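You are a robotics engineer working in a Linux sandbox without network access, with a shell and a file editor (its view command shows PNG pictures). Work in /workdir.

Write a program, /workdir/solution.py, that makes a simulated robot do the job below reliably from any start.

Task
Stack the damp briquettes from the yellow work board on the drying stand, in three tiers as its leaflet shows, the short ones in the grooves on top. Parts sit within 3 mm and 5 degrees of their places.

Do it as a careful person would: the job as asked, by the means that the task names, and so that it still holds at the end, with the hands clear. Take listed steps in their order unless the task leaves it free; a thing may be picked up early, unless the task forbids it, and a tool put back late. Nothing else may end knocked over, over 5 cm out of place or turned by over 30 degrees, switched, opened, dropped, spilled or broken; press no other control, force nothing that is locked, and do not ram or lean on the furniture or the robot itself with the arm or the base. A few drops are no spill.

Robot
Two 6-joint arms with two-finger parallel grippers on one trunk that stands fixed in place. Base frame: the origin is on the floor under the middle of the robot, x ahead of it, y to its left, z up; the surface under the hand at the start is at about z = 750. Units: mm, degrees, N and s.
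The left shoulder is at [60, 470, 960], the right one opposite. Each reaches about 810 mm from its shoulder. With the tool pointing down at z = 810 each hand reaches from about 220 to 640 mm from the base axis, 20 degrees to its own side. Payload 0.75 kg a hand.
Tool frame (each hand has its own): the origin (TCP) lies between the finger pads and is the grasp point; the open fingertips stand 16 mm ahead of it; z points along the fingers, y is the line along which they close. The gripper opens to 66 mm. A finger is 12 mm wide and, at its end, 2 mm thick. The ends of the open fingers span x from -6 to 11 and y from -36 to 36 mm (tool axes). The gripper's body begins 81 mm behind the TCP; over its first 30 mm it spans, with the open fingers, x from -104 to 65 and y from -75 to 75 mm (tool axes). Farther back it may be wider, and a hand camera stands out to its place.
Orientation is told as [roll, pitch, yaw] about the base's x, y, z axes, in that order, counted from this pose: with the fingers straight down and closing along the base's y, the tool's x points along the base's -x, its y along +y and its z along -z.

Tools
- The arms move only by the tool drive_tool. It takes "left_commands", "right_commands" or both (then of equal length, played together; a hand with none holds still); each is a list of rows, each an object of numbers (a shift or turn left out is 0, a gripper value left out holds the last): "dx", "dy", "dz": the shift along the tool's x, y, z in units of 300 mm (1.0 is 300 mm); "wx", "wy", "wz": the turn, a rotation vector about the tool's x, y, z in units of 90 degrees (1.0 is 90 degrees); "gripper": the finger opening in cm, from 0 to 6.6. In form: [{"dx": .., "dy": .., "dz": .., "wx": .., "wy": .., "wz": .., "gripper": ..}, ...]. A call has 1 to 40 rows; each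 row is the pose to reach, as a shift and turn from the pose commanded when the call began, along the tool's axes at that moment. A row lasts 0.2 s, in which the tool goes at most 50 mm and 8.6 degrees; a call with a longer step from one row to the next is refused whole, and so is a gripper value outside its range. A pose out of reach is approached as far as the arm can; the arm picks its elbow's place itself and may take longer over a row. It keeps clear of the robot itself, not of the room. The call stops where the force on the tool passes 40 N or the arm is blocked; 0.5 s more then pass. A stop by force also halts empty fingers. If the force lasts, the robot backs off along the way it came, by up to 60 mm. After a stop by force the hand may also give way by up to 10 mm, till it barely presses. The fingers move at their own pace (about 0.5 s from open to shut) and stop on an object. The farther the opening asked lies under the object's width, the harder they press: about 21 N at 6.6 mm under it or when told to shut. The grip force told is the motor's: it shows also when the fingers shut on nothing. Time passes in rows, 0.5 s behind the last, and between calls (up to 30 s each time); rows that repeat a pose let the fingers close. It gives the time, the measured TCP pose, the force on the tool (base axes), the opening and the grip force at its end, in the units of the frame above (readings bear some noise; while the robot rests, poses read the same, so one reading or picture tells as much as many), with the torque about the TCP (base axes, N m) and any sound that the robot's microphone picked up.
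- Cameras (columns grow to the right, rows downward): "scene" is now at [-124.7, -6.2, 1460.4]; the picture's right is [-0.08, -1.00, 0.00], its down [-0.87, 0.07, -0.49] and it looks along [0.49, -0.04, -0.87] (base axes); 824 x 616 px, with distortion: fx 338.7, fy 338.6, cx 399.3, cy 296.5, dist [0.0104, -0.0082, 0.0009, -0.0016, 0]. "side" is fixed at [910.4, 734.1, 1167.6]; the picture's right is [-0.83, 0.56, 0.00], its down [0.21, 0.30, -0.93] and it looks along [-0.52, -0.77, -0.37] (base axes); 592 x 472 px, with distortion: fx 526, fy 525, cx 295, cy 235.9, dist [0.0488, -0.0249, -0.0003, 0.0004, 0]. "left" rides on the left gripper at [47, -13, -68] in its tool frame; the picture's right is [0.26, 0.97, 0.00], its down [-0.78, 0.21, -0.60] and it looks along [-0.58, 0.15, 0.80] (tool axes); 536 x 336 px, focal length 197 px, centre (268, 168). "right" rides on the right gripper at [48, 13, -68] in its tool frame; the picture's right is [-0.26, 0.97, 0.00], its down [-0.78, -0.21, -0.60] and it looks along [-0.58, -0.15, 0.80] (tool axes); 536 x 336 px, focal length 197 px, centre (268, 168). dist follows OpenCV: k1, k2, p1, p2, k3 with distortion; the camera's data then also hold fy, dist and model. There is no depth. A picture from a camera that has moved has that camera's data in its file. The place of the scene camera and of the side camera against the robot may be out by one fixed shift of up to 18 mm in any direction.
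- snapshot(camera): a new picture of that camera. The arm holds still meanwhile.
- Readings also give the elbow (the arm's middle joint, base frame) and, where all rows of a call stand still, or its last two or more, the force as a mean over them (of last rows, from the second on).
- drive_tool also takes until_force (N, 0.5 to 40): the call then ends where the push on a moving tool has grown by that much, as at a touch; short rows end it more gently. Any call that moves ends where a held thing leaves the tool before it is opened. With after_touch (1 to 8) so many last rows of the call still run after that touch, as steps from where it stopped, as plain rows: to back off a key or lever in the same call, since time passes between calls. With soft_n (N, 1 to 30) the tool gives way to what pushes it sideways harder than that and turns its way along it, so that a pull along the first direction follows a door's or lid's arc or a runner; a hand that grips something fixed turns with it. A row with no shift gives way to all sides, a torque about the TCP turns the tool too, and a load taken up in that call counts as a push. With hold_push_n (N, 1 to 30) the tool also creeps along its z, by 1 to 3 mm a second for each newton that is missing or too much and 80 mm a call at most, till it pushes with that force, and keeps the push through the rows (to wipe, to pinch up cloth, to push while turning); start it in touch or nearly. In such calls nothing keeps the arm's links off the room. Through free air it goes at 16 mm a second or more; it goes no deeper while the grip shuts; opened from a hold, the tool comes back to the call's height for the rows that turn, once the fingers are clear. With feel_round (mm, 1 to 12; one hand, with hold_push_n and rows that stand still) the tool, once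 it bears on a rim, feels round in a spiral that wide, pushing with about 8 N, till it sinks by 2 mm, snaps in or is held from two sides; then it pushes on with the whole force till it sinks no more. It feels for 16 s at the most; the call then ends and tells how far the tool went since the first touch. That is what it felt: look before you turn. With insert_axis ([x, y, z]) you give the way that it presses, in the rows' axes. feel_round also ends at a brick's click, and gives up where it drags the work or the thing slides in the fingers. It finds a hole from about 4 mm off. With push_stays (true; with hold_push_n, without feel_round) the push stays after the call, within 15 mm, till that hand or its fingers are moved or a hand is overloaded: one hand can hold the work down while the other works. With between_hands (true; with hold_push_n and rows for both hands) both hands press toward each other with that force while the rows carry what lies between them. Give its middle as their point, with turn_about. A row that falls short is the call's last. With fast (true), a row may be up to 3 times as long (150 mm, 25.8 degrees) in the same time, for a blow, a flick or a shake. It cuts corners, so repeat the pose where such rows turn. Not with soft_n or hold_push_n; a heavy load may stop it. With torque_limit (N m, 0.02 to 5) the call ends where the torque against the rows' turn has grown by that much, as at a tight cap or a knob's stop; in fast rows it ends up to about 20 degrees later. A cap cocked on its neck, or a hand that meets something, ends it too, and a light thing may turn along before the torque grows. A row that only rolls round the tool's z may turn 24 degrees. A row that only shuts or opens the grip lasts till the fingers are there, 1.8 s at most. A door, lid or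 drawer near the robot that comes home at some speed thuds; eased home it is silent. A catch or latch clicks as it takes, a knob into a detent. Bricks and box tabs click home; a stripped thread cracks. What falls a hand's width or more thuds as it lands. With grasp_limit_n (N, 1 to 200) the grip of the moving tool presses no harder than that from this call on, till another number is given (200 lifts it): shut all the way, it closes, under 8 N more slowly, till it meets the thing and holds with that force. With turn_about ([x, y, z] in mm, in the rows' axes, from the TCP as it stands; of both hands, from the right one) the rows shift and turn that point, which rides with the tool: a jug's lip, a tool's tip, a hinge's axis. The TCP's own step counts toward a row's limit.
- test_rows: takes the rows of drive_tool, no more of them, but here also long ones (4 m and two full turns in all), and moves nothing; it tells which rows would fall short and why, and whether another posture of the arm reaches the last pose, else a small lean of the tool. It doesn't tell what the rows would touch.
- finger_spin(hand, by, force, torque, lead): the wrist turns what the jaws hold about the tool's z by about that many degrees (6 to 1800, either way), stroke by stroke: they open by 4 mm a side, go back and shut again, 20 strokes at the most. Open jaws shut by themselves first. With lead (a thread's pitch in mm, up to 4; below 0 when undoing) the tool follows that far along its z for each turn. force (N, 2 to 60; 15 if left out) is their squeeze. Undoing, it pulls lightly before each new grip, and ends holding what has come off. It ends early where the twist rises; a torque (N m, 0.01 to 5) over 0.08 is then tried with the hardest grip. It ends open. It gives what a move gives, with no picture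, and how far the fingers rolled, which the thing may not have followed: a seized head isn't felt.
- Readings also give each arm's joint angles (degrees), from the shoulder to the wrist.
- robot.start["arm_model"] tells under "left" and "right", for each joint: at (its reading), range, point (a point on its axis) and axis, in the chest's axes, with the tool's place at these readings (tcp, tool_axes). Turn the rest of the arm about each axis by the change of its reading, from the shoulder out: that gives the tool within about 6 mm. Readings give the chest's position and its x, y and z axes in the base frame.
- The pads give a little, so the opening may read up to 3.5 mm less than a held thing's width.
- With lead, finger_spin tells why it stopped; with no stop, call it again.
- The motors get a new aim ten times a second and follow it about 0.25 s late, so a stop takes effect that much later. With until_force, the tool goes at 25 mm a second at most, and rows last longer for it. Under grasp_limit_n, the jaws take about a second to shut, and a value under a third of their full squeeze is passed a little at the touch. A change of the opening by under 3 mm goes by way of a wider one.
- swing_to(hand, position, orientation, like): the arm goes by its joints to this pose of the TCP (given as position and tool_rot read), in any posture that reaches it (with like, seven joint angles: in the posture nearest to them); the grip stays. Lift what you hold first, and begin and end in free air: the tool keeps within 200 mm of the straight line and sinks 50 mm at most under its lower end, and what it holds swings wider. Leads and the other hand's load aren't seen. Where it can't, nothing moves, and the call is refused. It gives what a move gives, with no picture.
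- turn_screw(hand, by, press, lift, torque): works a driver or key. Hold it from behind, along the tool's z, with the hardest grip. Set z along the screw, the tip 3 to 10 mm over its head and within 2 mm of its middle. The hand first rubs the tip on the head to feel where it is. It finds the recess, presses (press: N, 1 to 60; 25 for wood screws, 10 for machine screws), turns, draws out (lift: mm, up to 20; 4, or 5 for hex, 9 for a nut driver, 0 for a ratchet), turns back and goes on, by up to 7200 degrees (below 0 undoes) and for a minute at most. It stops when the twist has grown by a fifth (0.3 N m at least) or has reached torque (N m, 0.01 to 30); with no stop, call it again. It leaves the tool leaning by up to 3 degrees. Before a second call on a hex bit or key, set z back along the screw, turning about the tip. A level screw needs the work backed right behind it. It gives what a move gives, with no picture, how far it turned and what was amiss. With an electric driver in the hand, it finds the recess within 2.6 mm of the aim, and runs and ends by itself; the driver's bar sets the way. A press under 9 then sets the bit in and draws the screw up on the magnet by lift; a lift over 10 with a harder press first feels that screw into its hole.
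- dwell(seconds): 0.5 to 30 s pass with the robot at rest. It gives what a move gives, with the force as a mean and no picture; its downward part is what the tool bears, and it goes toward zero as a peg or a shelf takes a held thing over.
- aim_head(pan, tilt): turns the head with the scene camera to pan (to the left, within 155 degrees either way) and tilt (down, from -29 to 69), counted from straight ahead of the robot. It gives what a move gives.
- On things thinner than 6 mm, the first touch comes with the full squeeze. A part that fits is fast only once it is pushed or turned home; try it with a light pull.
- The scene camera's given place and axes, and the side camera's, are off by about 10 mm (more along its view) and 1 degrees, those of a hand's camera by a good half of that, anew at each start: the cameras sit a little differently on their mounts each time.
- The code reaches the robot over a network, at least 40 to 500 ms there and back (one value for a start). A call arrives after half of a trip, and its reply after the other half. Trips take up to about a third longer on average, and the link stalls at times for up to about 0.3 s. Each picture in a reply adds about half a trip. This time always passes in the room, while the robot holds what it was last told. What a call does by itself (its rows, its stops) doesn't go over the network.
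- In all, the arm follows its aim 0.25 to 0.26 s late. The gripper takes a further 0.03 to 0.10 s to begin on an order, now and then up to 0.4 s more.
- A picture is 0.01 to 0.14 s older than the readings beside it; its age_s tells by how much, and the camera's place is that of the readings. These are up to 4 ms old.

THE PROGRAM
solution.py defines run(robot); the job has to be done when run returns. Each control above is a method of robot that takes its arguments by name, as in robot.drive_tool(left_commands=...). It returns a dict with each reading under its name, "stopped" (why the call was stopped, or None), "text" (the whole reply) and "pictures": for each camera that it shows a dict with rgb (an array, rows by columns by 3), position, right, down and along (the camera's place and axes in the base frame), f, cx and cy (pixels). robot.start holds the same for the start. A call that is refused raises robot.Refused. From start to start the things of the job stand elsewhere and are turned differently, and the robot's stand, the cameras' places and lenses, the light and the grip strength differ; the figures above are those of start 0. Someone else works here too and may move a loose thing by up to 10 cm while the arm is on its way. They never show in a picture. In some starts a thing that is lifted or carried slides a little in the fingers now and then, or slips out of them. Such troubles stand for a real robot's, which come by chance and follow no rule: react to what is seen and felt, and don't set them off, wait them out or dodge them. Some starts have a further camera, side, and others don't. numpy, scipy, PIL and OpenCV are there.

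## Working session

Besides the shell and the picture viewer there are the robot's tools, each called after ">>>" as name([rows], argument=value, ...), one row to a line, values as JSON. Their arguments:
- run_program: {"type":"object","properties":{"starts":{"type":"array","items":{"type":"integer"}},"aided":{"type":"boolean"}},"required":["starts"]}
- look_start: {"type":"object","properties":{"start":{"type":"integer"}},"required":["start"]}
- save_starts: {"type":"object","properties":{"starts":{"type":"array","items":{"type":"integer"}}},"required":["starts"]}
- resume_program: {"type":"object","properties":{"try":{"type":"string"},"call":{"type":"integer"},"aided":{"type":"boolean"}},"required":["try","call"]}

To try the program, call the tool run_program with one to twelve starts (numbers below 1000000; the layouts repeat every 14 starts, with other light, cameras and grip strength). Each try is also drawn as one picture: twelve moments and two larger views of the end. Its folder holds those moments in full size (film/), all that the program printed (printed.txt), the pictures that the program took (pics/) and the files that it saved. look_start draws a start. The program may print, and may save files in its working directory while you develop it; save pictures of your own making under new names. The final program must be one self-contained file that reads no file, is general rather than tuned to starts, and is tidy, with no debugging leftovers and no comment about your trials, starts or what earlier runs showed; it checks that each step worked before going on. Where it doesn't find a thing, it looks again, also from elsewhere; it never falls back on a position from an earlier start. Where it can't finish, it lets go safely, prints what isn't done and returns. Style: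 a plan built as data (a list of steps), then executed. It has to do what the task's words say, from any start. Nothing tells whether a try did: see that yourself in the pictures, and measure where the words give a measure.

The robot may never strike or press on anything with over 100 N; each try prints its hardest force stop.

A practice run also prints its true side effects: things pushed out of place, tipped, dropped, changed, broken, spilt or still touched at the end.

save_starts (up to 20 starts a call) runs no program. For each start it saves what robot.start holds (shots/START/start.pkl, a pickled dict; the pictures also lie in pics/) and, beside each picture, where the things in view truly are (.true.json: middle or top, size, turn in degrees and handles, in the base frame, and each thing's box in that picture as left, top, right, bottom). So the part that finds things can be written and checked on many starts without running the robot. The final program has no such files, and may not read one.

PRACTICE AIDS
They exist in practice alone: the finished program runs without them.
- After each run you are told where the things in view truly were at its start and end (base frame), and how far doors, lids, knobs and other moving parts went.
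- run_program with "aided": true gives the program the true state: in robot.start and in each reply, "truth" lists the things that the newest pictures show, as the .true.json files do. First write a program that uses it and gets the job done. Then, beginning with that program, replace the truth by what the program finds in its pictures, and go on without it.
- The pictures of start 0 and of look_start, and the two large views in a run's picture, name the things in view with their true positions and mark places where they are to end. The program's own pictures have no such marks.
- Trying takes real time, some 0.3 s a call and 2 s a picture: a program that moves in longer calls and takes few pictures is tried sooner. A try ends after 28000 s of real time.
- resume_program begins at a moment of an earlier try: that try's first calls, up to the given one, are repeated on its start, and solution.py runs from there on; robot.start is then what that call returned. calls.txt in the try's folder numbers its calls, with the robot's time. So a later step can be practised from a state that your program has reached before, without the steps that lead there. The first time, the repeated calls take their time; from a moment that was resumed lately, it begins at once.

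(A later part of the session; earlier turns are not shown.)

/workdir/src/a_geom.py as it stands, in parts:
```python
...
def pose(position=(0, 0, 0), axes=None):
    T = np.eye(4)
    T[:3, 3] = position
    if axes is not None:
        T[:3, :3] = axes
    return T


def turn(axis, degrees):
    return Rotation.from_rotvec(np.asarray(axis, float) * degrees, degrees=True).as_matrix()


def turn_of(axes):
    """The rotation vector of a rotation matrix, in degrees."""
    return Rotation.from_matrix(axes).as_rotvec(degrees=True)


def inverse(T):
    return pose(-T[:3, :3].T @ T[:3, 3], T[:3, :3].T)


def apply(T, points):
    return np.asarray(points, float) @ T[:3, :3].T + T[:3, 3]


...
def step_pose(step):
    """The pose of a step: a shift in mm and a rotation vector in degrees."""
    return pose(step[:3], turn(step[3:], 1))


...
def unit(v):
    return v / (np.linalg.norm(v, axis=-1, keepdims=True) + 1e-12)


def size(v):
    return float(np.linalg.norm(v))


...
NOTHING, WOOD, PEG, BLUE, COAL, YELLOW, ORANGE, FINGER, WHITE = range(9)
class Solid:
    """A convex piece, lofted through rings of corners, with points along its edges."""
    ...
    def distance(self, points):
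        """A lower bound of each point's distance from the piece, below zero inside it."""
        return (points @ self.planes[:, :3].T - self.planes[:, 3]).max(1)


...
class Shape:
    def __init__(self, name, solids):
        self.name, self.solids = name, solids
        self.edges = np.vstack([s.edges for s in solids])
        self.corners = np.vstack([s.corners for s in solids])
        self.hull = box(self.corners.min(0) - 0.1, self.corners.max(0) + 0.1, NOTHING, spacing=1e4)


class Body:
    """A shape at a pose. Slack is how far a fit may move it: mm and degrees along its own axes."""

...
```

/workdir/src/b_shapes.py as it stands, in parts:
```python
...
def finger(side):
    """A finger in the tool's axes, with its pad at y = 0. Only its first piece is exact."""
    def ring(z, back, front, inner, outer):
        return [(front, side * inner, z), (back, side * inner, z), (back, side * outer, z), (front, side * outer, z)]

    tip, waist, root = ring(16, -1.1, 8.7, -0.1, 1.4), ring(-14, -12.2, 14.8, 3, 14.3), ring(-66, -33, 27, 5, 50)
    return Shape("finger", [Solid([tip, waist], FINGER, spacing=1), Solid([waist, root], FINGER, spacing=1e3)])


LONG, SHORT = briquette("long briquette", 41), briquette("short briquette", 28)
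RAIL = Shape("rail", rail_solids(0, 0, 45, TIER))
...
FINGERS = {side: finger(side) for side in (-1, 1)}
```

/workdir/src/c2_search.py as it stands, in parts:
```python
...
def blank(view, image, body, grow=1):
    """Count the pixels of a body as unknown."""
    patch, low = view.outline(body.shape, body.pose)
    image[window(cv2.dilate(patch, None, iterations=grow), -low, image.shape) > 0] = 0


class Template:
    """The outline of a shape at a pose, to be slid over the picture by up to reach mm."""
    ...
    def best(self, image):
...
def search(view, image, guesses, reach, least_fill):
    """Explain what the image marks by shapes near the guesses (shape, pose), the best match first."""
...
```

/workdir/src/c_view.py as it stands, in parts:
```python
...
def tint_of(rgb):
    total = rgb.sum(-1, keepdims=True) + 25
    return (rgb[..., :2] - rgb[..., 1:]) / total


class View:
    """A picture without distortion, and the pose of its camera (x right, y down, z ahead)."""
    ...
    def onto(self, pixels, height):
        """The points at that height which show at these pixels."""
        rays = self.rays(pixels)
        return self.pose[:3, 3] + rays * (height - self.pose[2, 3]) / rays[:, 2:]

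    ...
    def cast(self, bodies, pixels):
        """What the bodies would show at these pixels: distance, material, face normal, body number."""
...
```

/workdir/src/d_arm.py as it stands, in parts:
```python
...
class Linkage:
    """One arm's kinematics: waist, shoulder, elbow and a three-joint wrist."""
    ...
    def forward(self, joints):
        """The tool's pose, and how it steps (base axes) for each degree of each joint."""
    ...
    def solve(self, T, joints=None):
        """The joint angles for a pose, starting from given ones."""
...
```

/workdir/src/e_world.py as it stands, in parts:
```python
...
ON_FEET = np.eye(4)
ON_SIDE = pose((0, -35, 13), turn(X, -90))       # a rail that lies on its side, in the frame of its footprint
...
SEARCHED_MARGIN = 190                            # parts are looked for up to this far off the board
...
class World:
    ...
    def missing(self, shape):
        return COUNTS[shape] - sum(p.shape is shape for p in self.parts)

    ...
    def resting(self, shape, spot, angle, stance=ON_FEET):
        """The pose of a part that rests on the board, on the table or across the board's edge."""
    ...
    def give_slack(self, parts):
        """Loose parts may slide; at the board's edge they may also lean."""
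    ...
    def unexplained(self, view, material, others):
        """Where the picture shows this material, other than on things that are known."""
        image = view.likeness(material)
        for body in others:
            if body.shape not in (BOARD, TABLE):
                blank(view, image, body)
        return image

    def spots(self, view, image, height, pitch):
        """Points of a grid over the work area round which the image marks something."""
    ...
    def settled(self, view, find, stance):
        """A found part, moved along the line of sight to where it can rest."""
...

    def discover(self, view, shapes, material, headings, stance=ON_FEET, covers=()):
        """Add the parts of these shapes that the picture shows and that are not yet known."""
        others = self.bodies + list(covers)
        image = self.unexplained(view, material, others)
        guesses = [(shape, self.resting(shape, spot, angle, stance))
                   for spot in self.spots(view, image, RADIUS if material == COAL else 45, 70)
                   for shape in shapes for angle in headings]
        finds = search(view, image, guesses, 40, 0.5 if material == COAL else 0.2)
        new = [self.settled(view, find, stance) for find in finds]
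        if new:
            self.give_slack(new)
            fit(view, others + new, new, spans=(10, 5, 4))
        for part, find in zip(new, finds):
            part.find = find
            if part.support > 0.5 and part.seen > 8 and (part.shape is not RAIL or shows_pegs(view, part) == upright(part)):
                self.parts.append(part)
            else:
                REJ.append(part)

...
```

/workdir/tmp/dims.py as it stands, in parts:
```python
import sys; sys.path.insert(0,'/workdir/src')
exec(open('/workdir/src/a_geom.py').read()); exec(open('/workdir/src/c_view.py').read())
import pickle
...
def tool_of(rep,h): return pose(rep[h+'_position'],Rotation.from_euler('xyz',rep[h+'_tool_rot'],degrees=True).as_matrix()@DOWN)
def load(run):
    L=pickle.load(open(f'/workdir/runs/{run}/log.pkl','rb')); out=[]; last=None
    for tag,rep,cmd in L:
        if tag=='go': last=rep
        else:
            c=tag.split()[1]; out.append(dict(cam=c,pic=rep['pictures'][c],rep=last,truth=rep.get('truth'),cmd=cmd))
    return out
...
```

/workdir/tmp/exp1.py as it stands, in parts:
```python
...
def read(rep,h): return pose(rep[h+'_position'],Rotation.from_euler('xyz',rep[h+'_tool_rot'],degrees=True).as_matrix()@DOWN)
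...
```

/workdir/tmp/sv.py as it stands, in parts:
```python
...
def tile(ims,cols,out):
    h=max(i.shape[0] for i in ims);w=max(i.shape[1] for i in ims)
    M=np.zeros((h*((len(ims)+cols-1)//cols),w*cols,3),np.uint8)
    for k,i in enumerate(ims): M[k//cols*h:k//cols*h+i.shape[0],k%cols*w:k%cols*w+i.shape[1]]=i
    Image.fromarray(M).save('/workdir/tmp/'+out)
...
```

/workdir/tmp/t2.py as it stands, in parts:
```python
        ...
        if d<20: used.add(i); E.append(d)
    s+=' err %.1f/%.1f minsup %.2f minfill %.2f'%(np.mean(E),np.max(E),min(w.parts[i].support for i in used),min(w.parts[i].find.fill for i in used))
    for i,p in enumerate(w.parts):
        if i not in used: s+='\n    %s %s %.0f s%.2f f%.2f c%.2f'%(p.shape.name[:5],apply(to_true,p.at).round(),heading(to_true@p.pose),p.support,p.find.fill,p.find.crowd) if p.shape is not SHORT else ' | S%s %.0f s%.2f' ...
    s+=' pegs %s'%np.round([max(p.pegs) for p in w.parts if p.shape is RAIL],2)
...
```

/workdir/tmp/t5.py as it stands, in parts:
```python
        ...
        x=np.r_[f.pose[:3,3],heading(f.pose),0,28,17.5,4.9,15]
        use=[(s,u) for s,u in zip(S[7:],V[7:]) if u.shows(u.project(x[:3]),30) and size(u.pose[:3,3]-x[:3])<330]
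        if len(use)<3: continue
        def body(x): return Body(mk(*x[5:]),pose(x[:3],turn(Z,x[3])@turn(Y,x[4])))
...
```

View /workdir/tmp/m1.png

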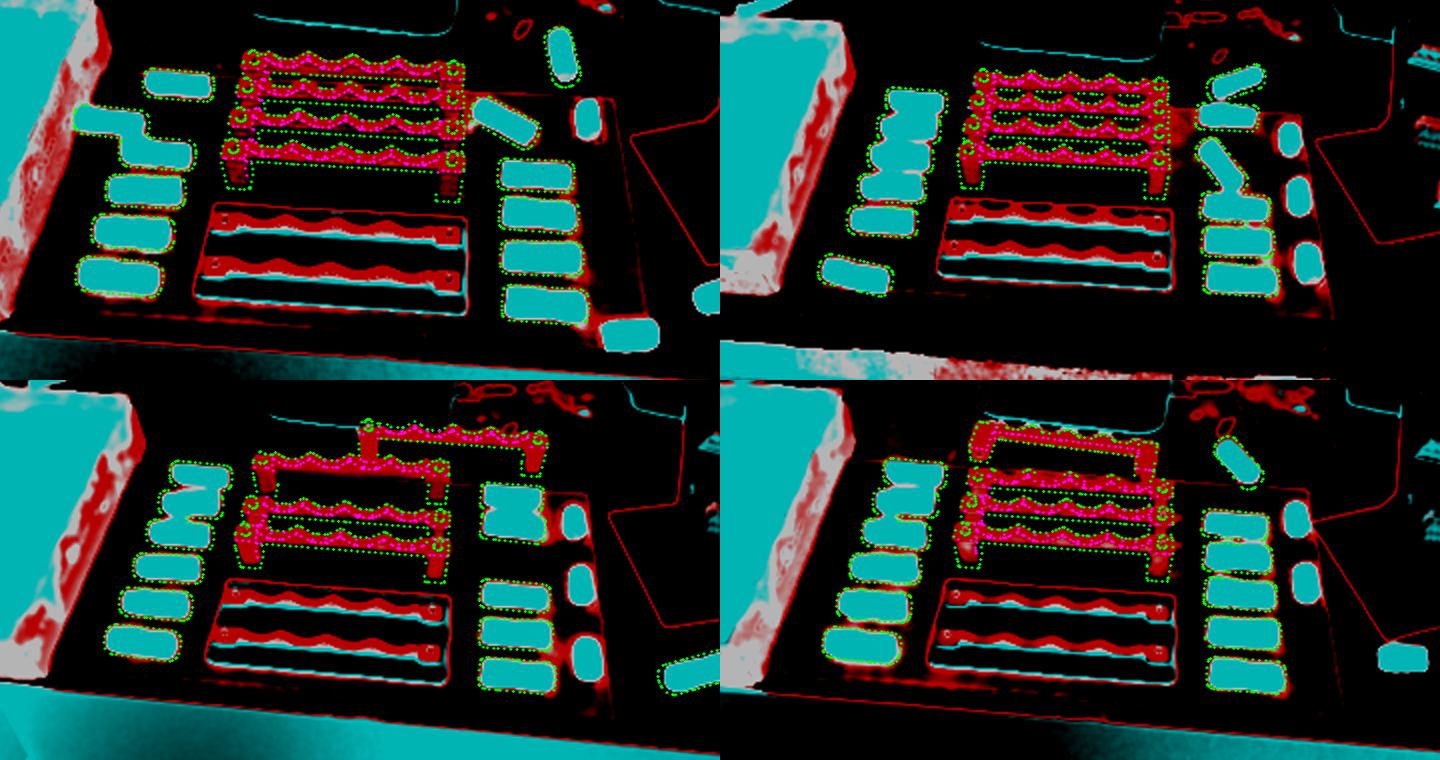

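```bash
cd /workdir/tmp && export OMP_NUM_THREADS=1 OPENBLAS_NUM_THREADS=1 && sed -i 's/u.project(x\[:3\]),30) and size(u.pose\[:3,3\]-x\[:3\])<330/u.project(x[:3]),18) and size(u.pose[:3,3]-x[:3])<400/; s/if len(use)<3: continue/if len(use)<2: print(st,"skip",x[:3].round(),len(use)); continue/' t5.py && python t5.py
```

```text
2 skip [ 541. -227.  776.] 1
2 skip [ 307. -345.  768.] 0
2 skip [ 246. -240.  776.] 1
4 skip [ 624. -245.  776.] 1Traceback (most recent call last):
  File "/workdir/tmp/t5.py", line 39, in <module>
    r=least_squares(res,x,loss='cauchy'); x=r.x
    return func(*args, **kwargs)
    vector_fun = VectorFunction(
        fun_wrapped,
    ...<6 lines>...
        workers=workers
    )
    self._update_fun()
    ~~~~~~~~~~~~~~~~^^
    self.f = self.fun_wrapped(xp_copy(self.x))
             ~~~~~~~~~~~~~~~~^^^^^^^^^^^^^^^^^
    return np.atleast_1d(self.fun(x))
                         ~~~~~~~~^^^
    return self.f(x, *self.args, **self.kwargs)
           ~~~~~~^^^^^^^^^^^^^^^^^^^^^^^^^^^^^^
  File "/workdir/tmp/t5.py", line 38, in res
    return np.r_[np.concatenate(R),(x[7]-4.9)/1,(x[6]-x[8]-3)/1]
                 ~~~~~~~~~~~~~~^^^
ValueError: need at least one array to concatenate
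```

```bash
cd /workdir/tmp && export OMP_NUM_THREADS=1 OPENBLAS_NUM_THREADS=1 && sed -i 's/if len(use)<2: print(st,"skip",x\[:3\].round(),len(use)); continue/if len(use)<1: continue/; s/return np.r_\[np.concatenate(R),/return np.r_[np.concatenate(R+[[0]]),(x[2]-x[6]-z+18)*3,x[4],/' t5.py && python t5.py
```

```text
2 1 [ 540.5 -227.5  776.3    0.     0.    28.    17.8    4.9   14.8] 0.0
2 1 [ 246.4 -243.7  776.3   98.2    0.1   25.3   17.8    4.9   15.5] 0.26
4 1 [ 624.4 -244.8  776.3  168.    -0.    28.    17.8    4.9   14.8] 0.0
4 2 [ 518.1 -245.1  776.3  168.     0.    28.    17.8    4.9   14.8] 0.0
4 1 [ 403.6 -242.4  776.6   -1.7    0.1   25.4   18.1    4.9   14.9] 0.15
7 3 [ 521.  -121.9  776.8   72.     4.    24.2   18.2   10.9   16.5] 0.4
7 2 [ 408.2 -193.3  776.3    0.     0.    28.    17.8    4.9   14.8] 0.0
8 2 [ 514.5 -243.2  776.8   -2.4    0.1   25.7   18.3    5.3   16.2] 0.4
8 3 [ 421.7 -231.   776.7   -0.3    0.1   25.6   18.2    5.    15.9] 0.28
8 2 [ 304.  -243.1  776.3  178.8   -0.3   25.4   17.8    5.1   14.9] 0.23
13 2 [ 514.7 -242.8  776.7   -2.4    0.1   25.9   18.2    5.3   15.6] 0.36
13 2 [ 411.3 -244.8  767.9   19.9    0.    27.8    9.4    4.9    6.4] 0.0
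```

View /workdir/tmp/m1.png

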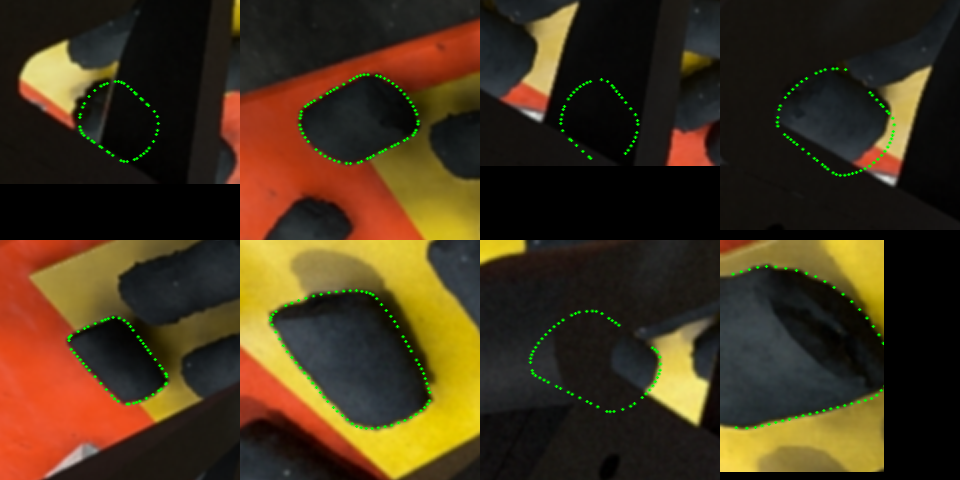

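```bash
cd /workdir && sed -i 's/briquette("short briquette", 28)/briquette("short briquette", 25.5)/' src/b_shapes.py && python - <<'E'
s=open('/workdir/src/b_shapes.py').read()
a=s.index('    tip, waist, root'); b=s.index('LONG, SHORT =')
s=s[:a]+'''    tip, waist = ring(16, -1.1, 8.7, -0.1, 1.4), ring(-14, -12.2, 14.8, 3, 14.3)
    knee, root = ring(-38, -23, 22, 4, 30), ring(-81, -42, 22, 4, 62)
    return Shape("finger", [Solid([tip, waist], FINGER, spacing=1), Solid([waist, knee], FINGER, spacing=1e3),
                            Solid([knee, root], FINGER, spacing=1e3)])


'''+s[b:]
open('/workdir/src/b_shapes.py','w').write(s)
E
cd tmp && export OMP_NUM_THREADS=1 OPENBLAS_NUM_THREADS=1 && cat > t6.py <<'E'
import dims
from sv import *
M=pickle.load(open('mounts.pkl','rb')); ims=[]
for j,st,idx in((0,2,(1,2)),(2,7,(11,9))):
    S=dims.load(f'005_start{st}')
    for i in idx:
        s=S[i]; v=View(s['pic']); h=s['cam']; v.pose=v.pose@step_pose(M[2*j+(h=='right')])
        T=dims.tool_of(s['rep'],h); F=[Body(FINGERS[e],T@pose((0,e*s['rep'][h+'_gripper_width']/2,0))) for e in(-1,1)]
        px=np.mgrid[0:536,0:336].reshape(2,-1).T; m=(v.cast(F,px)[1]>0).reshape(536,336).T.astype(np.uint8)
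        im=(255*(np.clip(v.rgb,0,255)/255)**.6).astype(np.uint8); im[(cv2.dilate(m,None)-m)>0]=(0,255,0); ims.append(im)
tile(ims,2,'m1.png')
E
python t6.py
```

```text
(no output)
```

View /workdir/tmp/m1.png

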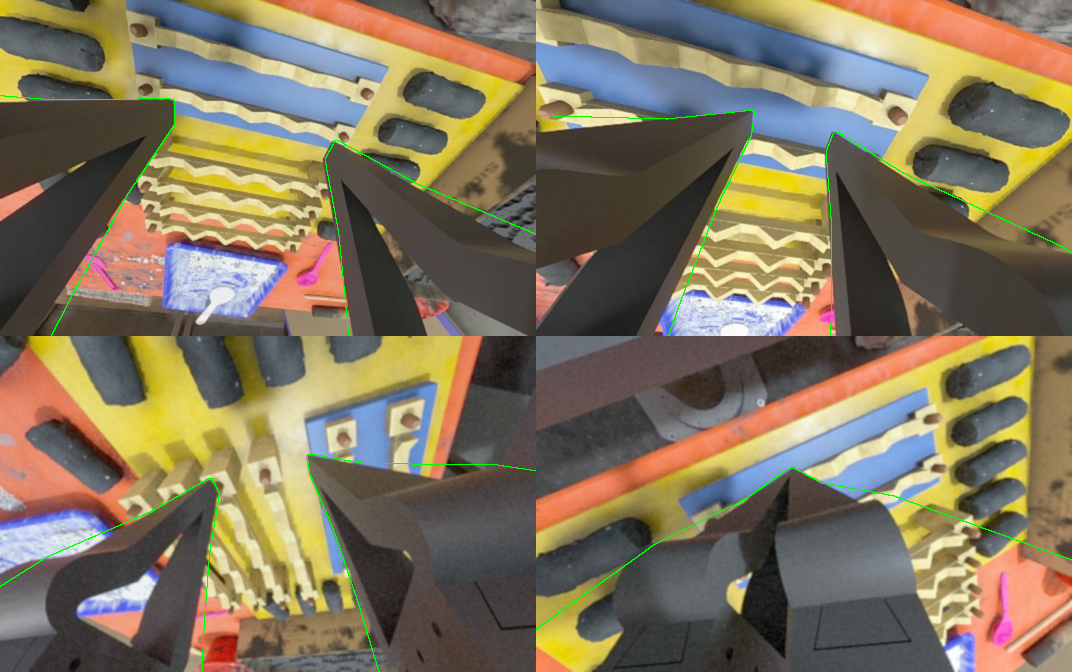

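```bash
cd /workdir && sed -i 's/ring(-38, -23, 22, 4, 30), ring(-81, -42, 22, 4, 62)/ring(-38, -23, 22, 6, 30), ring(-81, -42, 22, 11, 62)/' src/b_shapes.py && cd tmp && export OMP_NUM_THREADS=1 OPENBLAS_NUM_THREADS=1 && (python t2.py 0 1 2 3 4 5 6 > o1.txt & python t2.py 7 8 9 10 11 12 13 > o2.txt; wait; cat o1.txt o2.txt)
```

```text
0 9s n=[12, 4, 4]  err 2.0/4.8 minsup 0.75 minfill 0.47 | S[ 303. -195.  776.] -5 s1.00 | S[ 410. -196.  776.] 6 s1.00 | S[ 516. -196.  776.] 6 s1.00 | S[795. 620. 767.] -17 s0.68 pegs [0.5  0.49 0.4  0.43]
1 7s n=[12, 4, 4]  MISS long[ 712. -149.  768.](8) err 2.3/8.0 minsup 0.79 minfill 0.20 | S[ 332. -295.  768.] 68 s1.00 | S[ 353. -194.  776.] 4 s1.00 | S[ 566. -195.  776.] 4 s1.00 | S[853. 626. 767.] -18 s0.76 pegs [0.35 0.36 0.38 0.36]
2 10s n=[11, 4, 3]  MISS long[486. 346. 776.](78) MISS long[ 652. -209.  768.](8) MISS rail[470.  59. 759.](46) err 2.7/8.2 minsup 0.69 minfill 0.39 | S[ 302. -349.  768.] -68 s1.00 | S[ 244. -245.  777.] -80 s1.00 | S[ 536. -232.  776.] 3 s1.00 | S[487. 334. 777.] -91 s0.80 pegs [0.48 0.37 0.43]
    rej short [796. 577. 767.] s0.50 n18 f0.84 c-0.15 
3 8s n=[12, 4, 4]  MISS long[665. -75. 768.](11) err 3.2/10.5 minsup 0.72 minfill 0.40 | S[ 278. -260.  767.] -56 s1.00 | S[ 519. -149.  776.] -5 s1.00 | S[ 410. -148.  777.] 5 s1.00 | S[800. 671. 767.] -18 s0.78 pegs [0.37 0.55 0.52 0.44]
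4 12s n=[12, 4, 4]  MISS long[ 739. -181.  768.](9) err 2.3/9.1 minsup 0.62 minfill 0.35 | S[ 403. -243.  777.] 5 s1.00 | S[ 617. -245.  776.] 4 s0.96 | S[ 510. -244.  776.] 4 s1.00 | S[905. 571. 767.] -30 s0.85 pegs [0.38 0.39 0.41 0.41]
    rej rail [217.  -6. 750.] s0.41 n96 f0.64 c-0.13 
    rej rail [ 220. -404.  750.] s0.28 n126 f0.20 c-0.45 
    rej rail [213.  93. 750.] s0.17 n77 f0.22 c-0.27 
    rej long  [227. 217. 768.] s0.08 n26 f0.61 c0.06 
    rej long  [228. 280. 768.] s0.10 n31 f0.51 c-0.06 
5 9s n=[12, 3, 4]  err 2.4/5.4 minsup 0.68 minfill 0.21 | S[ 303. -337.  767.] 8 s1.00 | S[ 409. -244.  776.] 5 s1.00 | S[797. 576. 767.] -29 s0.55 pegs [0.38 0.36 0.41 0.44]
6 9s n=[12, 4, 4]  err 2.9/5.4 minsup 0.74 minfill 0.56 | S[ 260. -326.  767.] 53 s1.00 | S[ 516. -245.  776.] 5 s1.00 | S[ 410. -245.  776.] 5 s1.00 | S[796. 575. 767.] -30 s0.59 pegs [0.48 0.48 0.44 0.49]
7 10s n=[11, 4, 4]  MISS long[610. 213. 768.](161) MISS long[ 622. -166.  772.](8) err 2.9/8.1 minsup 0.74 minfill 0.46 | S[ 287. -331.  768.] -20 s1.00 | S[ 523. -126.  776.] 67 s1.00 | S[ 409. -197.  776.] 5 s1.00 | S[798. 624. 767.] -18 s0.65 pegs [0.4  0.41 0.4  0.51]
8 9s n=[13, 3, 4]  MISS long[579. 191. 776.](8) err 2.7/8.3 minsup 0.80 minfill 0.19 | S[ 302. -244.  776.] 5 s1.00 | S[ 515. -245.  777.] 4 s1.00 | S[ 423. -233.  776.] 4 s1.00
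    long  [794. 579. 767.] -19 s0.54 f0.60 c-0.17 pegs [0.42 0.44 0.39 0.44]
9 8s n=[12, 3, 4]  MISS long[615. -14. 768.](219) MISS long[ 658. -224.  768.](7) err 2.4/7.1 minsup 0.70 minfill 0.31 | S[ 255. -344.  767.] 4 s1.00 | S[ 410. -294.  776.] 4 s1.00 | S[ 517. -242.  776.] 79 s1.00
    long  [796. 524. 767.] -41 s0.57 f0.59 c-0.41 pegs [0.37 0.4  0.4  0.38]
10 9s n=[12, 3, 4]  err 2.8/5.6 minsup 0.62 minfill 0.23 | S[ 303. -194.  776.] 4 s1.00 | S[ 426. -180.  776.] 4 s0.93 | S[800. 630. 767.] -30 s0.58 pegs [0.41 0.33 0.59 0.31]
11 8s n=[12, 4, 4]  MISS long[679. -72. 768.](9) err 3.3/8.9 minsup 0.70 minfill 0.41 | S[ 252. -223.  767.] -90 s1.00 | S[ 517. -147.  776.] -4 s1.00 | S[ 318. -129.  776.] 7 s1.00 | S[801. 673. 767.] -17 s0.75 pegs [0.41 0.35 0.4  0.58]
12 8s n=[12, 3, 4]  MISS rail[567.  59. 759.](17) err 3.7/17.3 minsup 0.69 minfill 0.28 | S[ 302. -227.  776.] 6 s1.00 | S[ 565. -246.  777.] 5 s1.00 | S[ 460. -246.  776.] 5 s1.00 pegs [0.59 0.58 0.44 1.  ]
    rej rail [574.  64. 759.] s0.58 n48 f0.52 c-0.23 [0.59 1.07]
    rej long  [198. 581. 767.] s0.38 n26 f0.65 c0.01 
    rej short [849. 578. 767.] s0.50 n16 f0.63 c-0.30 
13 10s n=[13, 3, 4]  MISS long[ 621. -174.  772.](11) MISS rail[517.  59. 759.](7) MISS rail[602.  80. 763.](9) err 3.5/10.6 minsup 0.77 minfill 0.37 | S[ 316. -349.  767.] -89 s1.00
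    long  [794. 576. 767.] -42 s0.61 f0.59 c-0.42 | S[ 515. -246.  776.] 5 s1.00 | S[ 409. -246.  776.] -5 s1.00 pegs [0.46 0.64 0.49 0.99]
    rej rail [618.  77. 750.] s0.60 n95 f0.92 c-0.31 [1.   1.17]
```

```bash
cd /workdir && python - <<'E'
s=open('src/e_world.py').read()
a=s.index('    def discover(')
s=s[:a]+'''    def admit(self, view, finds, stance, covers):
        """Fit new finds to the picture's edges, and keep those that bear that out."""
        new = [self.settled(view, find, stance) for find in finds]
        if new:
            self.give_slack(new)
            fit(view, self.bodies + covers + new, new, spans=(10, 5, 4))
        for part, find in zip(new, finds):
            part.find = find
            beyond = np.maximum(np.abs(apply(inverse(self.board.pose), part.at)[:2]) - BOARD_HALF, 0)
            if part.support > 0.5 and part.seen > 8 and size(beyond) < SEARCHED_MARGIN:
                self.parts.append(part)
            else:
                REJ.append(part)

    def discover(self, view, shapes, material, headings, stance, covers):
        """Add the parts of these shapes that the picture shows and that are not yet known."""
        image = self.unexplained(view, material, self.bodies + covers)
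        guesses = [(shape, self.resting(shape, spot, angle, stance))
                   for spot in self.spots(view, image, RADIUS, 70) for shape in shapes for angle in headings]
        self.admit(view, search(view, image, guesses, 40, 0.45), stance, covers)

    def discover_standing_rails(self, view, covers):
        """Add a rail between each two pegs, dark reddish spots on wood, that have wood between them."""
        wood = self.unexplained(view, WOOD, self.bodies + covers)
        width = int(22 * view.f[0] / size(view.pose[:3, 3] - self.stand.at)) | 1
        green, disc = view.rgb[..., 1], cv2.getStructuringElement(cv2.MORPH_ELLIPSE, (width, width))
        dip = cv2.GaussianBlur(cv2.morphologyEx(green, cv2.MORPH_CLOSE, disc) - green, (0, 0), width / 8)
        marked = (dip == cv2.dilate(dip, disc)) & (dip > 0.2 * green) & (tint_of(view.rgb)[..., 0] > 0.05)
        marked &= cv2.blur(np.maximum(wood, 0), (width, width)) > 0.12
        pegs = view.onto(np.argwhere(marked)[:, ::-1], BOARD_TOP + TIER + 5)
        pairs = []
        for a, b in itertools.combinations(range(len(pegs)), 2):
            span = pegs[b] - pegs[a]
            if abs(size(span) - 2 * PEG_AT) < 12:
                place = pose(pegs[a] + span / 2 - (TIER + 5) * Z, turn(Z, np.degrees(np.arctan2(span[1], span[0]))))
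                pairs.append((Template(view, RAIL, place, 3).best(wood), {a, b}))
        finds, used = [], set()
        for find, ends in sorted(pairs, key=lambda pair: -pair[0].score):
            if find.fill > 0.1 and not ends & used:
                finds.append(find)
                used |= ends
        self.admit(view, finds, ON_FEET, covers)

    def survey(self, view, covers=()):
        """Follow the loose parts, forget those that are gone, and add those that are new."""
        loose, covers = self.loose(), list(covers)
        if loose:
            self.give_slack(loose)
            fit(view, self.bodies + covers, loose, spans=(6, 4))
            self.parts = [p for p in self.parts if p not in loose or p.support > 0.45 or p.seen < 8]
        if self.missing(RAIL) > 0:
            self.discover_standing_rails(view, covers)
        if self.missing(RAIL) > 0:
            self.discover(view, [RAIL], WOOD, range(-180, 180, 6), ON_SIDE, covers)
        self.discover(view, [LONG, SHORT], COAL, range(-90, 90, 12), ON_FEET, covers)


REJ = []
'''
open('src/e_world.py','w').write(s)
E
cd tmp && sed -i "/s+=' pegs/d; s/if d>7/if d>11/; s/ else ' | S%s %.0f s%.2f'%(apply(to_true,p.at).round(),heading(to_true@p.pose),p.support)/ else ''/; s/min(w.parts\[i\].find.fill for i in used))/min(w.parts[i].find.fill for i in used if w.parts[i].shape is RAIL))/" t2.py && export OMP_NUM_THREADS=1 OPENBLAS_NUM_THREADS=1 && (python t2.py 0 1 2 3 4 5 6 > o1.txt & python t2.py 7 8 9 10 11 12 13 > o2.txt; wait; cat o1.txt o2.txt | grep -v 'rej \(long\|short\)')
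```

```text
0 5s n=[12, 3, 4]  err 2.0/5.1 minsup 0.69 minfill 0.61
    rej rail [ 2959. -1255.   750.] s0.00 n1 f0.66 c0.03 
    rej rail [1939. -952.  750.] s0.00 n6 f0.97 c0.15 
    rej rail [ 1619. -1006.   750.] s0.25 n4 f0.15 c-0.32 
    rej rail [1498. -802.  750.] s0.25 n4 f0.24 c-0.07 
    rej rail [431. 111. 759.] s0.22 n27 f0.27 c-0.11 
    rej rail [1628.  -74.  750.] s0.00 n4 f0.80 c0.35 
    rej rail [2864. -884.  750.] s0.00 n4 f0.84 c0.41 
    rej rail [2069. -264.  750.] s0.00 n7 f0.61 c0.72 
1 5s n=[12, 3, 5]  err 2.2/7.8 minsup 0.76 minfill 0.38
    rail [476. 110. 759.] -90 s0.95 f0.15 c-0.21
    rej rail [1969. -351.  750.] s0.00 n5 f0.83 c0.77 
    rej rail [536. 106. 759.] s0.26 n31 f0.26 c-0.05 
    rej rail [2114. -830.  750.] s0.00 n5 f0.96 c0.90 
    rej rail [550. 110. 759.] s0.08 n24 f0.20 c-0.00 
    rej rail [1484. -146.  750.] s0.00 n3 f0.54 c0.53 
    rej rail [2124. -253.  750.] s0.00 n8 f0.80 c0.84 
2 8s n=[12, 3, 3]  MISS rail[517.  59. 759.](45) err 2.9/8.2 minsup 0.78 minfill 0.25
    rej rail [2118.  928.  750.] s0.00 n0 f0.92 c0.54 
    rej rail [2114.  801.  750.] s0.00 n0 f0.72 c0.45 
    rej rail [520.  60. 759.] s0.44 n34 f0.49 c-0.24 
    rej rail [ 1967. -1120.   750.] s0.00 n5 f0.14 c-0.06 
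    rej rail [2085. -957.  750.] s0.00 n1 f0.91 c0.75 
    rej rail [ 1837. -1051.   750.] s0.33 n12 f0.22 c0.04 
    rej rail [1736.  555.  750.] s0.20 n5 f0.70 c0.13 
    rej rail [533.  61. 759.] s0.42 n26 f0.48 c0.17 
    rej rail [1772.  -95.  750.] s0.00 n12 f0.94 c0.79 
    rej rail [1747. -555.  750.] s0.00 n13 f0.98 c0.97 
    rej rail [1988.   18.  750.] s0.50 n4 f0.50 c0.39 
    rej rail [895. 756. 750.] s0.00 n28 f0.32 c0.29 
    rej rail [2095.  -27.  750.] s0.50 n2 f0.66 c0.54 
    rej rail [1732. -176.  750.] s0.09 n11 f0.82 c0.74 
    rej rail [485.  61. 759.] s0.26 n39 f0.15 c-0.15 
    rej rail [2023. -809.  750.] s0.00 n3 f1.00 c1.00 
    rej rail [1448. -245.  750.] s0.00 n5 f0.49 c0.49 
    rej rail [1981. -339.  750.] s0.20 n5 f1.00 c1.00 
    rej rail [2064. -866.  750.] s0.00 n4 f0.99 c0.98 
    rej rail [1393. -202.  750.] s0.00 n5 f0.36 c0.38 
    rej rail [1713. -516.  750.] s0.00 n11 f0.99 c0.97 
    rej rail [2088. -533.  750.] s0.00 n5 f1.00 c1.00 
    rej rail [1501. -100.  750.] s0.00 n8 f0.61 c0.79 
3 5s n=[12, 3, 4]  err 3.2/10.7 minsup 0.75 minfill 0.64
    rej rail [581. 173. 755.] s0.34 n41 f0.40 c-0.02 
    rej rail [1837. -743.  750.] s0.00 n7 f0.32 c0.14 
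    rej rail [475. 152. 759.] s0.39 n31 f0.34 c-0.06 
    rej rail [439. 158. 759.] s0.35 n23 f0.36 c-0.02 
    rej rail [1853. -450.  750.] s0.00 n6 f0.23 c0.08 
    rej rail [1988. -600.  750.] s0.00 n2 f0.57 c0.44 
    rej rail [2005. -767.  750.] s0.00 n6 f0.54 c0.44 
    rej rail [506. 169. 759.] s0.25 n24 f0.26 c0.09 
    rej rail [1928. -455.  750.] s0.00 n6 f0.15 c0.09 
    rej rail [1614. -235.  750.] s0.00 n7 f0.37 c0.39 
    rej rail [1368. -228.  750.] s0.00 n6 f0.11 c0.12 
    rej rail [1945. -511.  750.] s0.00 n7 f0.36 c0.30 
    rej rail [2058. -855.  750.] s0.00 n5 f0.32 c0.36 
    rej rail [2042. -699.  750.] s0.00 n2 f0.53 c0.58 
4 8s n=[12, 3, 9]  err 2.2/9.1 minsup 0.65 minfill 0.52
    rail [218. 101. 750.] -91 s0.38 f0.51 c-0.25
    rail [218. 158. 750.] -91 s0.25 f0.47 c-0.28
    rail [218. 146. 750.] -91 s0.65 f0.47 c-0.28
    rail [535.  60. 759.] -90 s0.39 f0.35 c-0.28
    rail [217. 124. 750.] -92 s0.48 f0.49 c-0.15
    rej rail [217.  89. 750.] s0.44 n9 f0.56 c-0.24 
    rej rail [218. -26. 750.] s0.19 n27 f0.54 c-0.22 
    rej rail [216.  41. 750.] s0.32 n19 f0.60 c-0.09 
    rej rail [217.  16. 750.] s0.42 n24 f0.50 c-0.19 
    rej rail [ 2114. -1041.   750.] s0.33 n3 f0.73 c0.35 
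    rej rail [205. -54. 750.] s0.00 n28 f0.53 c0.01 
    rej rail [211. -37. 750.] s0.00 n13 f0.57 c0.09 
    rej rail [2055.  571.  750.] s0.00 n7 f0.22 c-0.06 
    rej rail [2340. 1149.  750.] s0.00 n0 f0.91 c0.62 
    rej rail [216. 172. 750.] s0.12 n24 f0.42 c-0.14 
    rej rail [2348. 1012.  750.] s0.00 n0 f0.92 c0.62 
    rej rail [205.  67. 750.] s0.18 n22 f0.50 c0.08 
    rej rail [210.  -6. 750.] s0.26 n23 f0.46 c0.02 
    rej rail [205.  93. 750.] s0.29 n17 f0.46 c0.04 
    rej rail [ 218. -406.  750.] s0.19 n97 f0.15 c-0.26 
    rej rail [575.   3. 759.] s0.17 n60 f0.15 c-0.23 
    rej rail [2036.  182.  750.] s0.00 n3 f0.32 c0.13 
    rej rail [2186.  -62.  750.] s0.00 n5 f0.68 c0.54 
    rej rail [2212.  501.  750.] s0.00 n4 f0.39 c0.24 
    rej rail [ 210. -243.  750.] s0.11 n63 f0.10 c-0.26 
    rej rail [201. 146. 750.] s0.25 n28 f0.22 c-0.08 
    rej rail [550.  61. 759.] s0.12 n34 f0.16 c-0.08 
    rej rail [200. 108. 750.] s0.09 n22 f0.16 c-0.01 
    rej rail [2235. 1405.  750.] s0.00 n2 f0.96 c0.81 
    rej rail [2194. -774.  750.] s0.00 n5 f1.00 c1.00 
    rej rail [2196. -302.  750.] s0.29 n7 f0.96 c0.97 
5 6s n=[12, 2, 5]  err 2.4/5.4 minsup 0.60 minfill 0.40
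    rail [527.  61. 759.] -90 s0.69 f0.48 c0.08
    rej rail [ 1834. -1041.   750.] s0.00 n5 f0.11 c-0.26 
    rej rail [ 2012. -1276.   750.] s0.00 n4 f0.57 c0.04 
    rej rail [1738. -990.  750.] s0.00 n8 f0.11 c-0.24 
    rej rail [429.  37. 759.] s0.10 n52 f0.10 c-0.65 
    rej rail [485.  56. 759.] s0.13 n39 f0.23 c-0.11 
    rej rail [438.  61. 759.] s0.42 n24 f0.12 c-0.24 
    rej rail [1979. -134.  750.] s0.20 n5 f0.84 c0.83 
    rej rail [2102. -647.  750.] s0.00 n4 f1.00 c1.00 
6 13s n=[12, 3, 4]  MISS rail[627. -89. 750.](14) err 3.3/13.7 minsup 0.66 minfill 0.58
    rej rail [ 1756. -1116.   750.] s0.00 n4 f0.47 c-0.33 
    rej rail [437.  61. 759.] s0.22 n18 f0.40 c-0.12 
    rej rail [475.  50. 759.] s0.17 n41 f0.42 c-0.00 
    rej rail [485.  63. 759.] s0.11 n38 f0.13 c-0.02 
    rej rail [1934. -135.  750.] s0.33 n3 f0.23 c0.12 
    rej rail [2095. -208.  750.] s0.00 n5 f0.14 c0.29 
7 7s n=[11, 3, 4]  MISS long[610. 213. 768.](161) err 2.8/8.1 minsup 0.73 minfill 0.60
    rej rail [ 1800. -1110.   750.] s0.00 n5 f0.63 c-0.11 
    rej rail [1722.  594.  750.] s0.00 n6 f0.54 c-0.24 
    rej rail [432. 111. 759.] s0.26 n50 f0.36 c-0.18 
    rej rail [542.  85. 759.] s0.35 n31 f0.51 c0.27 
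    rej rail [534. 113. 759.] s0.38 n16 f0.60 c0.50 
    rej rail [485. 111. 759.] s0.18 n38 f0.37 c0.06 
    rej rail [1670. -129.  750.] s0.00 n5 f0.47 c0.37 
    rej rail [422.  93. 759.] s0.28 n68 f0.14 c-0.28 
    rej rail [1403. -171.  750.] s0.00 n6 f0.15 c0.15 
8 5s n=[12, 3, 6]  err 2.7/8.1 minsup 0.74 minfill 0.44
    rail [472.  58. 759.] -90 s0.88 f0.31 c-0.29
    rail [424.  59. 759.] -90 s0.76 f0.19 c-0.30
    rej rail [ 1750. -1107.   750.] s0.00 n5 f0.87 c0.03 
    rej rail [1556. -248.  750.] s0.00 n8 f0.83 c0.72 
    rej rail [1647. -149.  750.] s0.00 n3 f0.81 c0.75 
9 6s n=[11, 3, 4]  MISS long[615. -14. 768.](219) err 2.4/7.1 minsup 0.72 minfill 0.57
    rej rail [1772.  671.  750.] s0.00 n0 f0.50 c0.20 
    rej rail [480.  13. 759.] s0.25 n24 f0.42 c-0.10 
    rej rail [1618. -160.  750.] s0.14 n7 f0.72 c0.60 
    rej rail [437.  12. 759.] s0.25 n4 f0.31 c-0.19 
    rej rail [422.  -1. 759.] s0.31 n75 f0.11 c-0.36 
    rej rail [1711. -264.  750.] s0.20 n5 f0.57 c0.51 
    rej rail [469.  -4. 759.] s0.32 n57 f0.12 c-0.13 
    rej rail [1484.  -93.  750.] s0.00 n9 f0.35 c0.50 
10 6s n=[12, 2, 5]  err 2.6/5.4 minsup 0.62 minfill 0.47
    rail [424. 110. 759.] -90 s0.74 f0.17 c-0.26
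    rej rail [ 1835. -1014.   750.] s0.25 n4 f0.17 c-0.10 
    rej rail [1608. -985.  750.] s0.33 n9 f0.61 c0.10 
    rej rail [1438. -207.  750.] s0.00 n5 f0.57 c0.53 
    rej rail [1446.  401.  750.] s0.00 n5 f0.21 c0.15 
    rej rail [2057. -144.  750.] s0.00 n6 f0.95 c0.91 
11 6s n=[12, 3, 4]  err 3.1/8.9 minsup 0.72 minfill 0.59
12 6s n=[12, 3, 6]  err 3.0/5.6 minsup 0.55 minfill 0.42
    rail [526.  59. 759.] -93 s0.64 f0.58 c-0.29
    rail [476.  58. 759.] -90 s0.93 f0.22 c-0.28
    rej rail [1968. -909.  750.] s0.00 n2 f0.86 c0.50 
    rej rail [566. 113. 759.] s0.03 n34 f0.16 c-0.00 
    rej rail [589.  -2. 759.] s0.15 n34 f0.20 c0.13 
    rej rail [1703. -720.  750.] s0.00 n5 f0.80 c0.79 
    rej rail [1383. -268.  750.] s0.00 n7 f0.12 c0.08 
    rej rail [ 1989. -1216.   750.] s0.00 n3 f0.10 c0.08 
13 10s n=[12, 3, 4]  err 3.2/10.6 minsup 0.78 minfill 0.64
    rej rail [492. -56. 755.] s0.39 n51 f0.39 c-0.06 
    rej rail [500.  48. 759.] s0.25 n40 f0.17 c-0.06 
```

```bash
cd /workdir && python - <<'E'
s=open('src/a_geom.py').read()
s=s.replace('''spacing=1e4)


class Body''','''spacing=1e4)
        self.probes = self.edges[::1 + len(self.edges) // 150, :3]


class Body''')
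s+='''

def gaps(points, bodies, radii=0.0, enough=40.0):
    """How far each ball is from the nearest of these bodies, up to enough."""
    nearest, radii = np.full(len(points), enough), np.broadcast_to(radii, len(points))
    for body in bodies:
        local = (points - body.at) @ body.pose[:3, :3]
        near = np.flatnonzero(body.shape.hull.distance(local) - radii < nearest)
        for solid in body.shape.solids if len(near) else ():
            nearest[near] = np.minimum(nearest[near], solid.distance(local[near]) - radii[near])
    return nearest
'''
open('src/a_geom.py','w').write(s)
s=open('src/e_world.py').read()
a=s.index('    def admit('); b=s.index('    def discover(')
s=s[:a]+'''    def in_work_area(self, points):
        beyond = np.maximum(np.abs(apply(inverse(self.board.pose), points)[..., :2]) - BOARD_HALF, 0)
        return np.linalg.norm(beyond, axis=-1) < SEARCHED_MARGIN

    def has_room(self, part):
        """Whether a part would not stick deep in something that is known."""
        others = [b for b in self.bodies if b is not part and b.shape not in (BOARD, TABLE, LEAFLET)]
        return (gaps(apply(part.pose, part.shape.probes), others) < -4).mean() < 0.08

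    def admit(self, view, finds, stance, covers):
        """Fit new finds to the picture's edges, and keep those that bear that out."""
        new = [self.settled(view, find, stance) for find in finds]
        if new:
            self.give_slack(new)
            fit(view, self.bodies + covers + new, new, spans=(10, 5, 4))
        for part, find in zip(new, finds):
            part.find = find
            if part.support > 0.5 and part.seen > 8 and self.in_work_area(part.at) and self.has_room(part):
                self.parts.append(part)
            else:
                REJ.append(part)

'''+s[b:]
a=s.index('        marked = (dip =='); b=s.index('    def survey(')
s=s[:a]+'''        marked = (dip == cv2.dilate(dip, disc)) & (dip > 0.4 * green) & (tint_of(view.rgb)[..., 0] > 0.07)
        marked &= cv2.blur(np.maximum(wood, 0), (width, width)) > 0.15
        pegs = view.onto(np.argwhere(marked)[:, ::-1], BOARD_TOP + TIER + 5)
        templates = []
        for a, b in itertools.combinations(pegs[self.in_work_area(pegs)], 2):
            if abs(size(b - a) - 2 * PEG_AT) < 12:
                angle = np.degrees(np.arctan2(b[1] - a[1], b[0] - a[0]))
                templates.append(Template(view, RAIL, pose((a + b) / 2 - (TIER + 5) * Z, turn(Z, angle)), 3))
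        finds = []
        while templates and len(finds) < self.missing(RAIL):
            find = max((t.best(wood) for t in templates), key=lambda f: f.score)
            if find.fill < 0.1:
                break
            finds.append(find)
            blank(view, wood, find, grow=0)
            templates = [t for t in templates if np.abs(apply(inverse(find.pose), t.pose[:3, 3])[:2] / (200, 22)).max() > 1]
        self.admit(view, finds, ON_FEET, covers)

'''+s[b:]
open('src/e_world.py','w').write(s)
E
cd tmp && export OMP_NUM_THREADS=1 OPENBLAS_NUM_THREADS=1 && (python t2.py 0 1 2 3 4 5 6 > o1.txt & python t2.py 7 8 9 10 11 12 13 > o2.txt; wait; cat o1.txt o2.txt | grep -v 'rej \(long\|short\)')
```

```text
0 4s n=[12, 3, 4]  err 2.0/5.2 minsup 0.68 minfill 0.47
1 4s n=[12, 3, 4]  err 2.2/7.9 minsup 0.75 minfill 0.19
2 4s n=[12, 3, 4]  err 3.3/9.8 minsup 0.73 minfill 0.17
3 4s n=[12, 3, 4]  err 3.2/10.6 minsup 0.74 minfill 0.47
4 6s n=[12, 3, 4]  err 2.2/9.2 minsup 0.65 minfill 0.33
5 4s n=[12, 2, 4]  err 2.3/5.5 minsup 0.69 minfill 0.19
6 12s n=[12, 3, 4]  MISS rail[627. -89. 750.](14) err 3.3/13.7 minsup 0.69 minfill 0.51
7 5s n=[11, 3, 4]  MISS long[610. 213. 768.](161) err 3.1/8.1 minsup 0.71 minfill 0.40
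8 4s n=[12, 3, 4]  err 2.7/8.3 minsup 0.79 minfill 0.19
9 5s n=[11, 3, 4]  MISS long[615. -14. 768.](219) err 2.4/7.1 minsup 0.72 minfill 0.34
10 5s n=[12, 2, 4]  err 2.6/5.5 minsup 0.62 minfill 0.22
11 5s n=[12, 3, 4]  err 3.1/8.9 minsup 0.73 minfill 0.37
12 4s n=[12, 3, 4]  err 3.1/7.8 minsup 0.59 minfill 0.30
13 8s n=[12, 3, 4]  err 3.2/10.6 minsup 0.78 minfill 0.38
```

```bash
cd /workdir && sed -i 's/(dip > 0.4 \* green)/(dip > 0.3 * green)/' src/e_world.py
cd tmp && export OMP_NUM_THREADS=1 OPENBLAS_NUM_THREADS=1 && (python t2.py 6 12 2 | grep -v 'rej \(long\|short\)' &
cat > kin2.py <<'E'
from sv import *
exec(open('/workdir/src/d_arm.py').read())
from scipy.optimize import minimize
D=pickle.load(open('kin.pkl','rb')); G=[]
for (st,h),L in D.items():
    K=Linkage(pickle.load(open(f'../shots/{st}/start.pkl','rb')),h); Bs=[];es=[]
    for T,Tt,j,*_ in L:
        q=K.solve(T,np.delete(j,2)); _,J=K.forward(q); R=T[:3,:3]; w=T[:3,3]-K.hand*R[:,2]
        sag=np.c_[J[:,1]*size((w-K.shoulder)[:2])/500,J[:,2]*np.sin(np.radians(q[1]+q[2])),J[:,4]*(R[:,2]@unit((w-K.shoulder)*(1,1,0)))]
        Bs.append(np.c_[J,sag,np.kron(np.eye(2),R)]); es.append(np.r_[Tt[:3,3]-T[:3,3],turn_of(Tt[:3,:3]@R.T)])
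    G.append((np.vstack(Bs),np.concatenate(es)))
def nll(x,show=False):
    s=np.exp(x); pr=np.r_[s[:6],s[6:9],[s[9]]*3,[s[10]]*3]; t=0
    for B,e in G:
        C=B@np.diag(pr**2)@B.T+np.diag(np.tile([s[11]]*3+[s[12]]*3,len(e)//6)**2); a=np.linalg.solve(C,e)
        t+=e@a+np.linalg.slogdet(C)[1]
        if show: print((pr**2*(B.T@a)).round(1))
    return t
r=minimize(nll,np.zeros(13),method='L-BFGS-B',bounds=[(-4,3)]*13); print(np.exp(r.x).round(2)); nll(r.x,True)
E
python kin2.py; wait)
```

```text
[0.65 0.67 0.15 1.57 1.76 2.58 0.02 1.02 0.56 0.69 0.26 0.57 0.12]
[-0.4  0.  -0.   0.5  1.2 -1.3  0.  -0.4  0.1 -0.3  0.4 -0.5  0.3 -0.3  0. ]
[-0.2  0.5 -0.   0.1  0.9 -1.7  0.  -0.5 -0.1 -0.1 -0.2 -0.6 -0.2  0.6 -0. ]
[-0.6  0.9 -0.1  0.3  3.   3.5  0.  -1.8  0.3 -0.8  0.1 -0.7  0.   0.  -0. ]
[-0.5 -1.   0.   2.  -2.   2.9  0.   1.5  0.   0.7  0.9  1.  -0.4 -0.3  0. ]
[-0.2  0.6 -0.1 -0.2  1.2 -2.4  0.  -0.7  0.5 -0.7  1.1  0.2  0.3 -0.3  0. ]
[ 0.5 -1.2  0.   0.6 -2.8  2.7 -0.   1.7 -0.2  0.1  0.9  0.5  0.1  0.1  0. ]
[ 0.6  0.5 -0.1 -2.   0.6  0.3  0.  -0.5  0.6 -0.2  0.1 -0.5  0.1  0.1 -0. ]
[-1.5 -0.2 -0.   2.8  1.8 -4.2  0.  -0.3  0.5 -0.2 -0.4 -0.3 -0.1  0.3 -0. ]
[ 0.6  0.3 -0.  -2.8  1.4  3.3 -0.  -0.6  0.4 -0.7  0.6 -0.1  0.2  0.1 -0. ]
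[ 0.4 -0.4 -0.   0.2 -1.  -0.3 -0.   0.4 -0.2  0.2  0.5  0.5 -0.1  0.  -0. ]
6 10s n=[12, 3, 4]  MISS rail[627. -89. 750.](14) err 3.3/13.7 minsup 0.69 minfill 0.51
12 4s n=[12, 3, 4]  err 3.1/7.8 minsup 0.59 minfill 0.30
2 4s n=[12, 3, 4]  err 3.3/9.8 minsup 0.73 minfill 0.17
```

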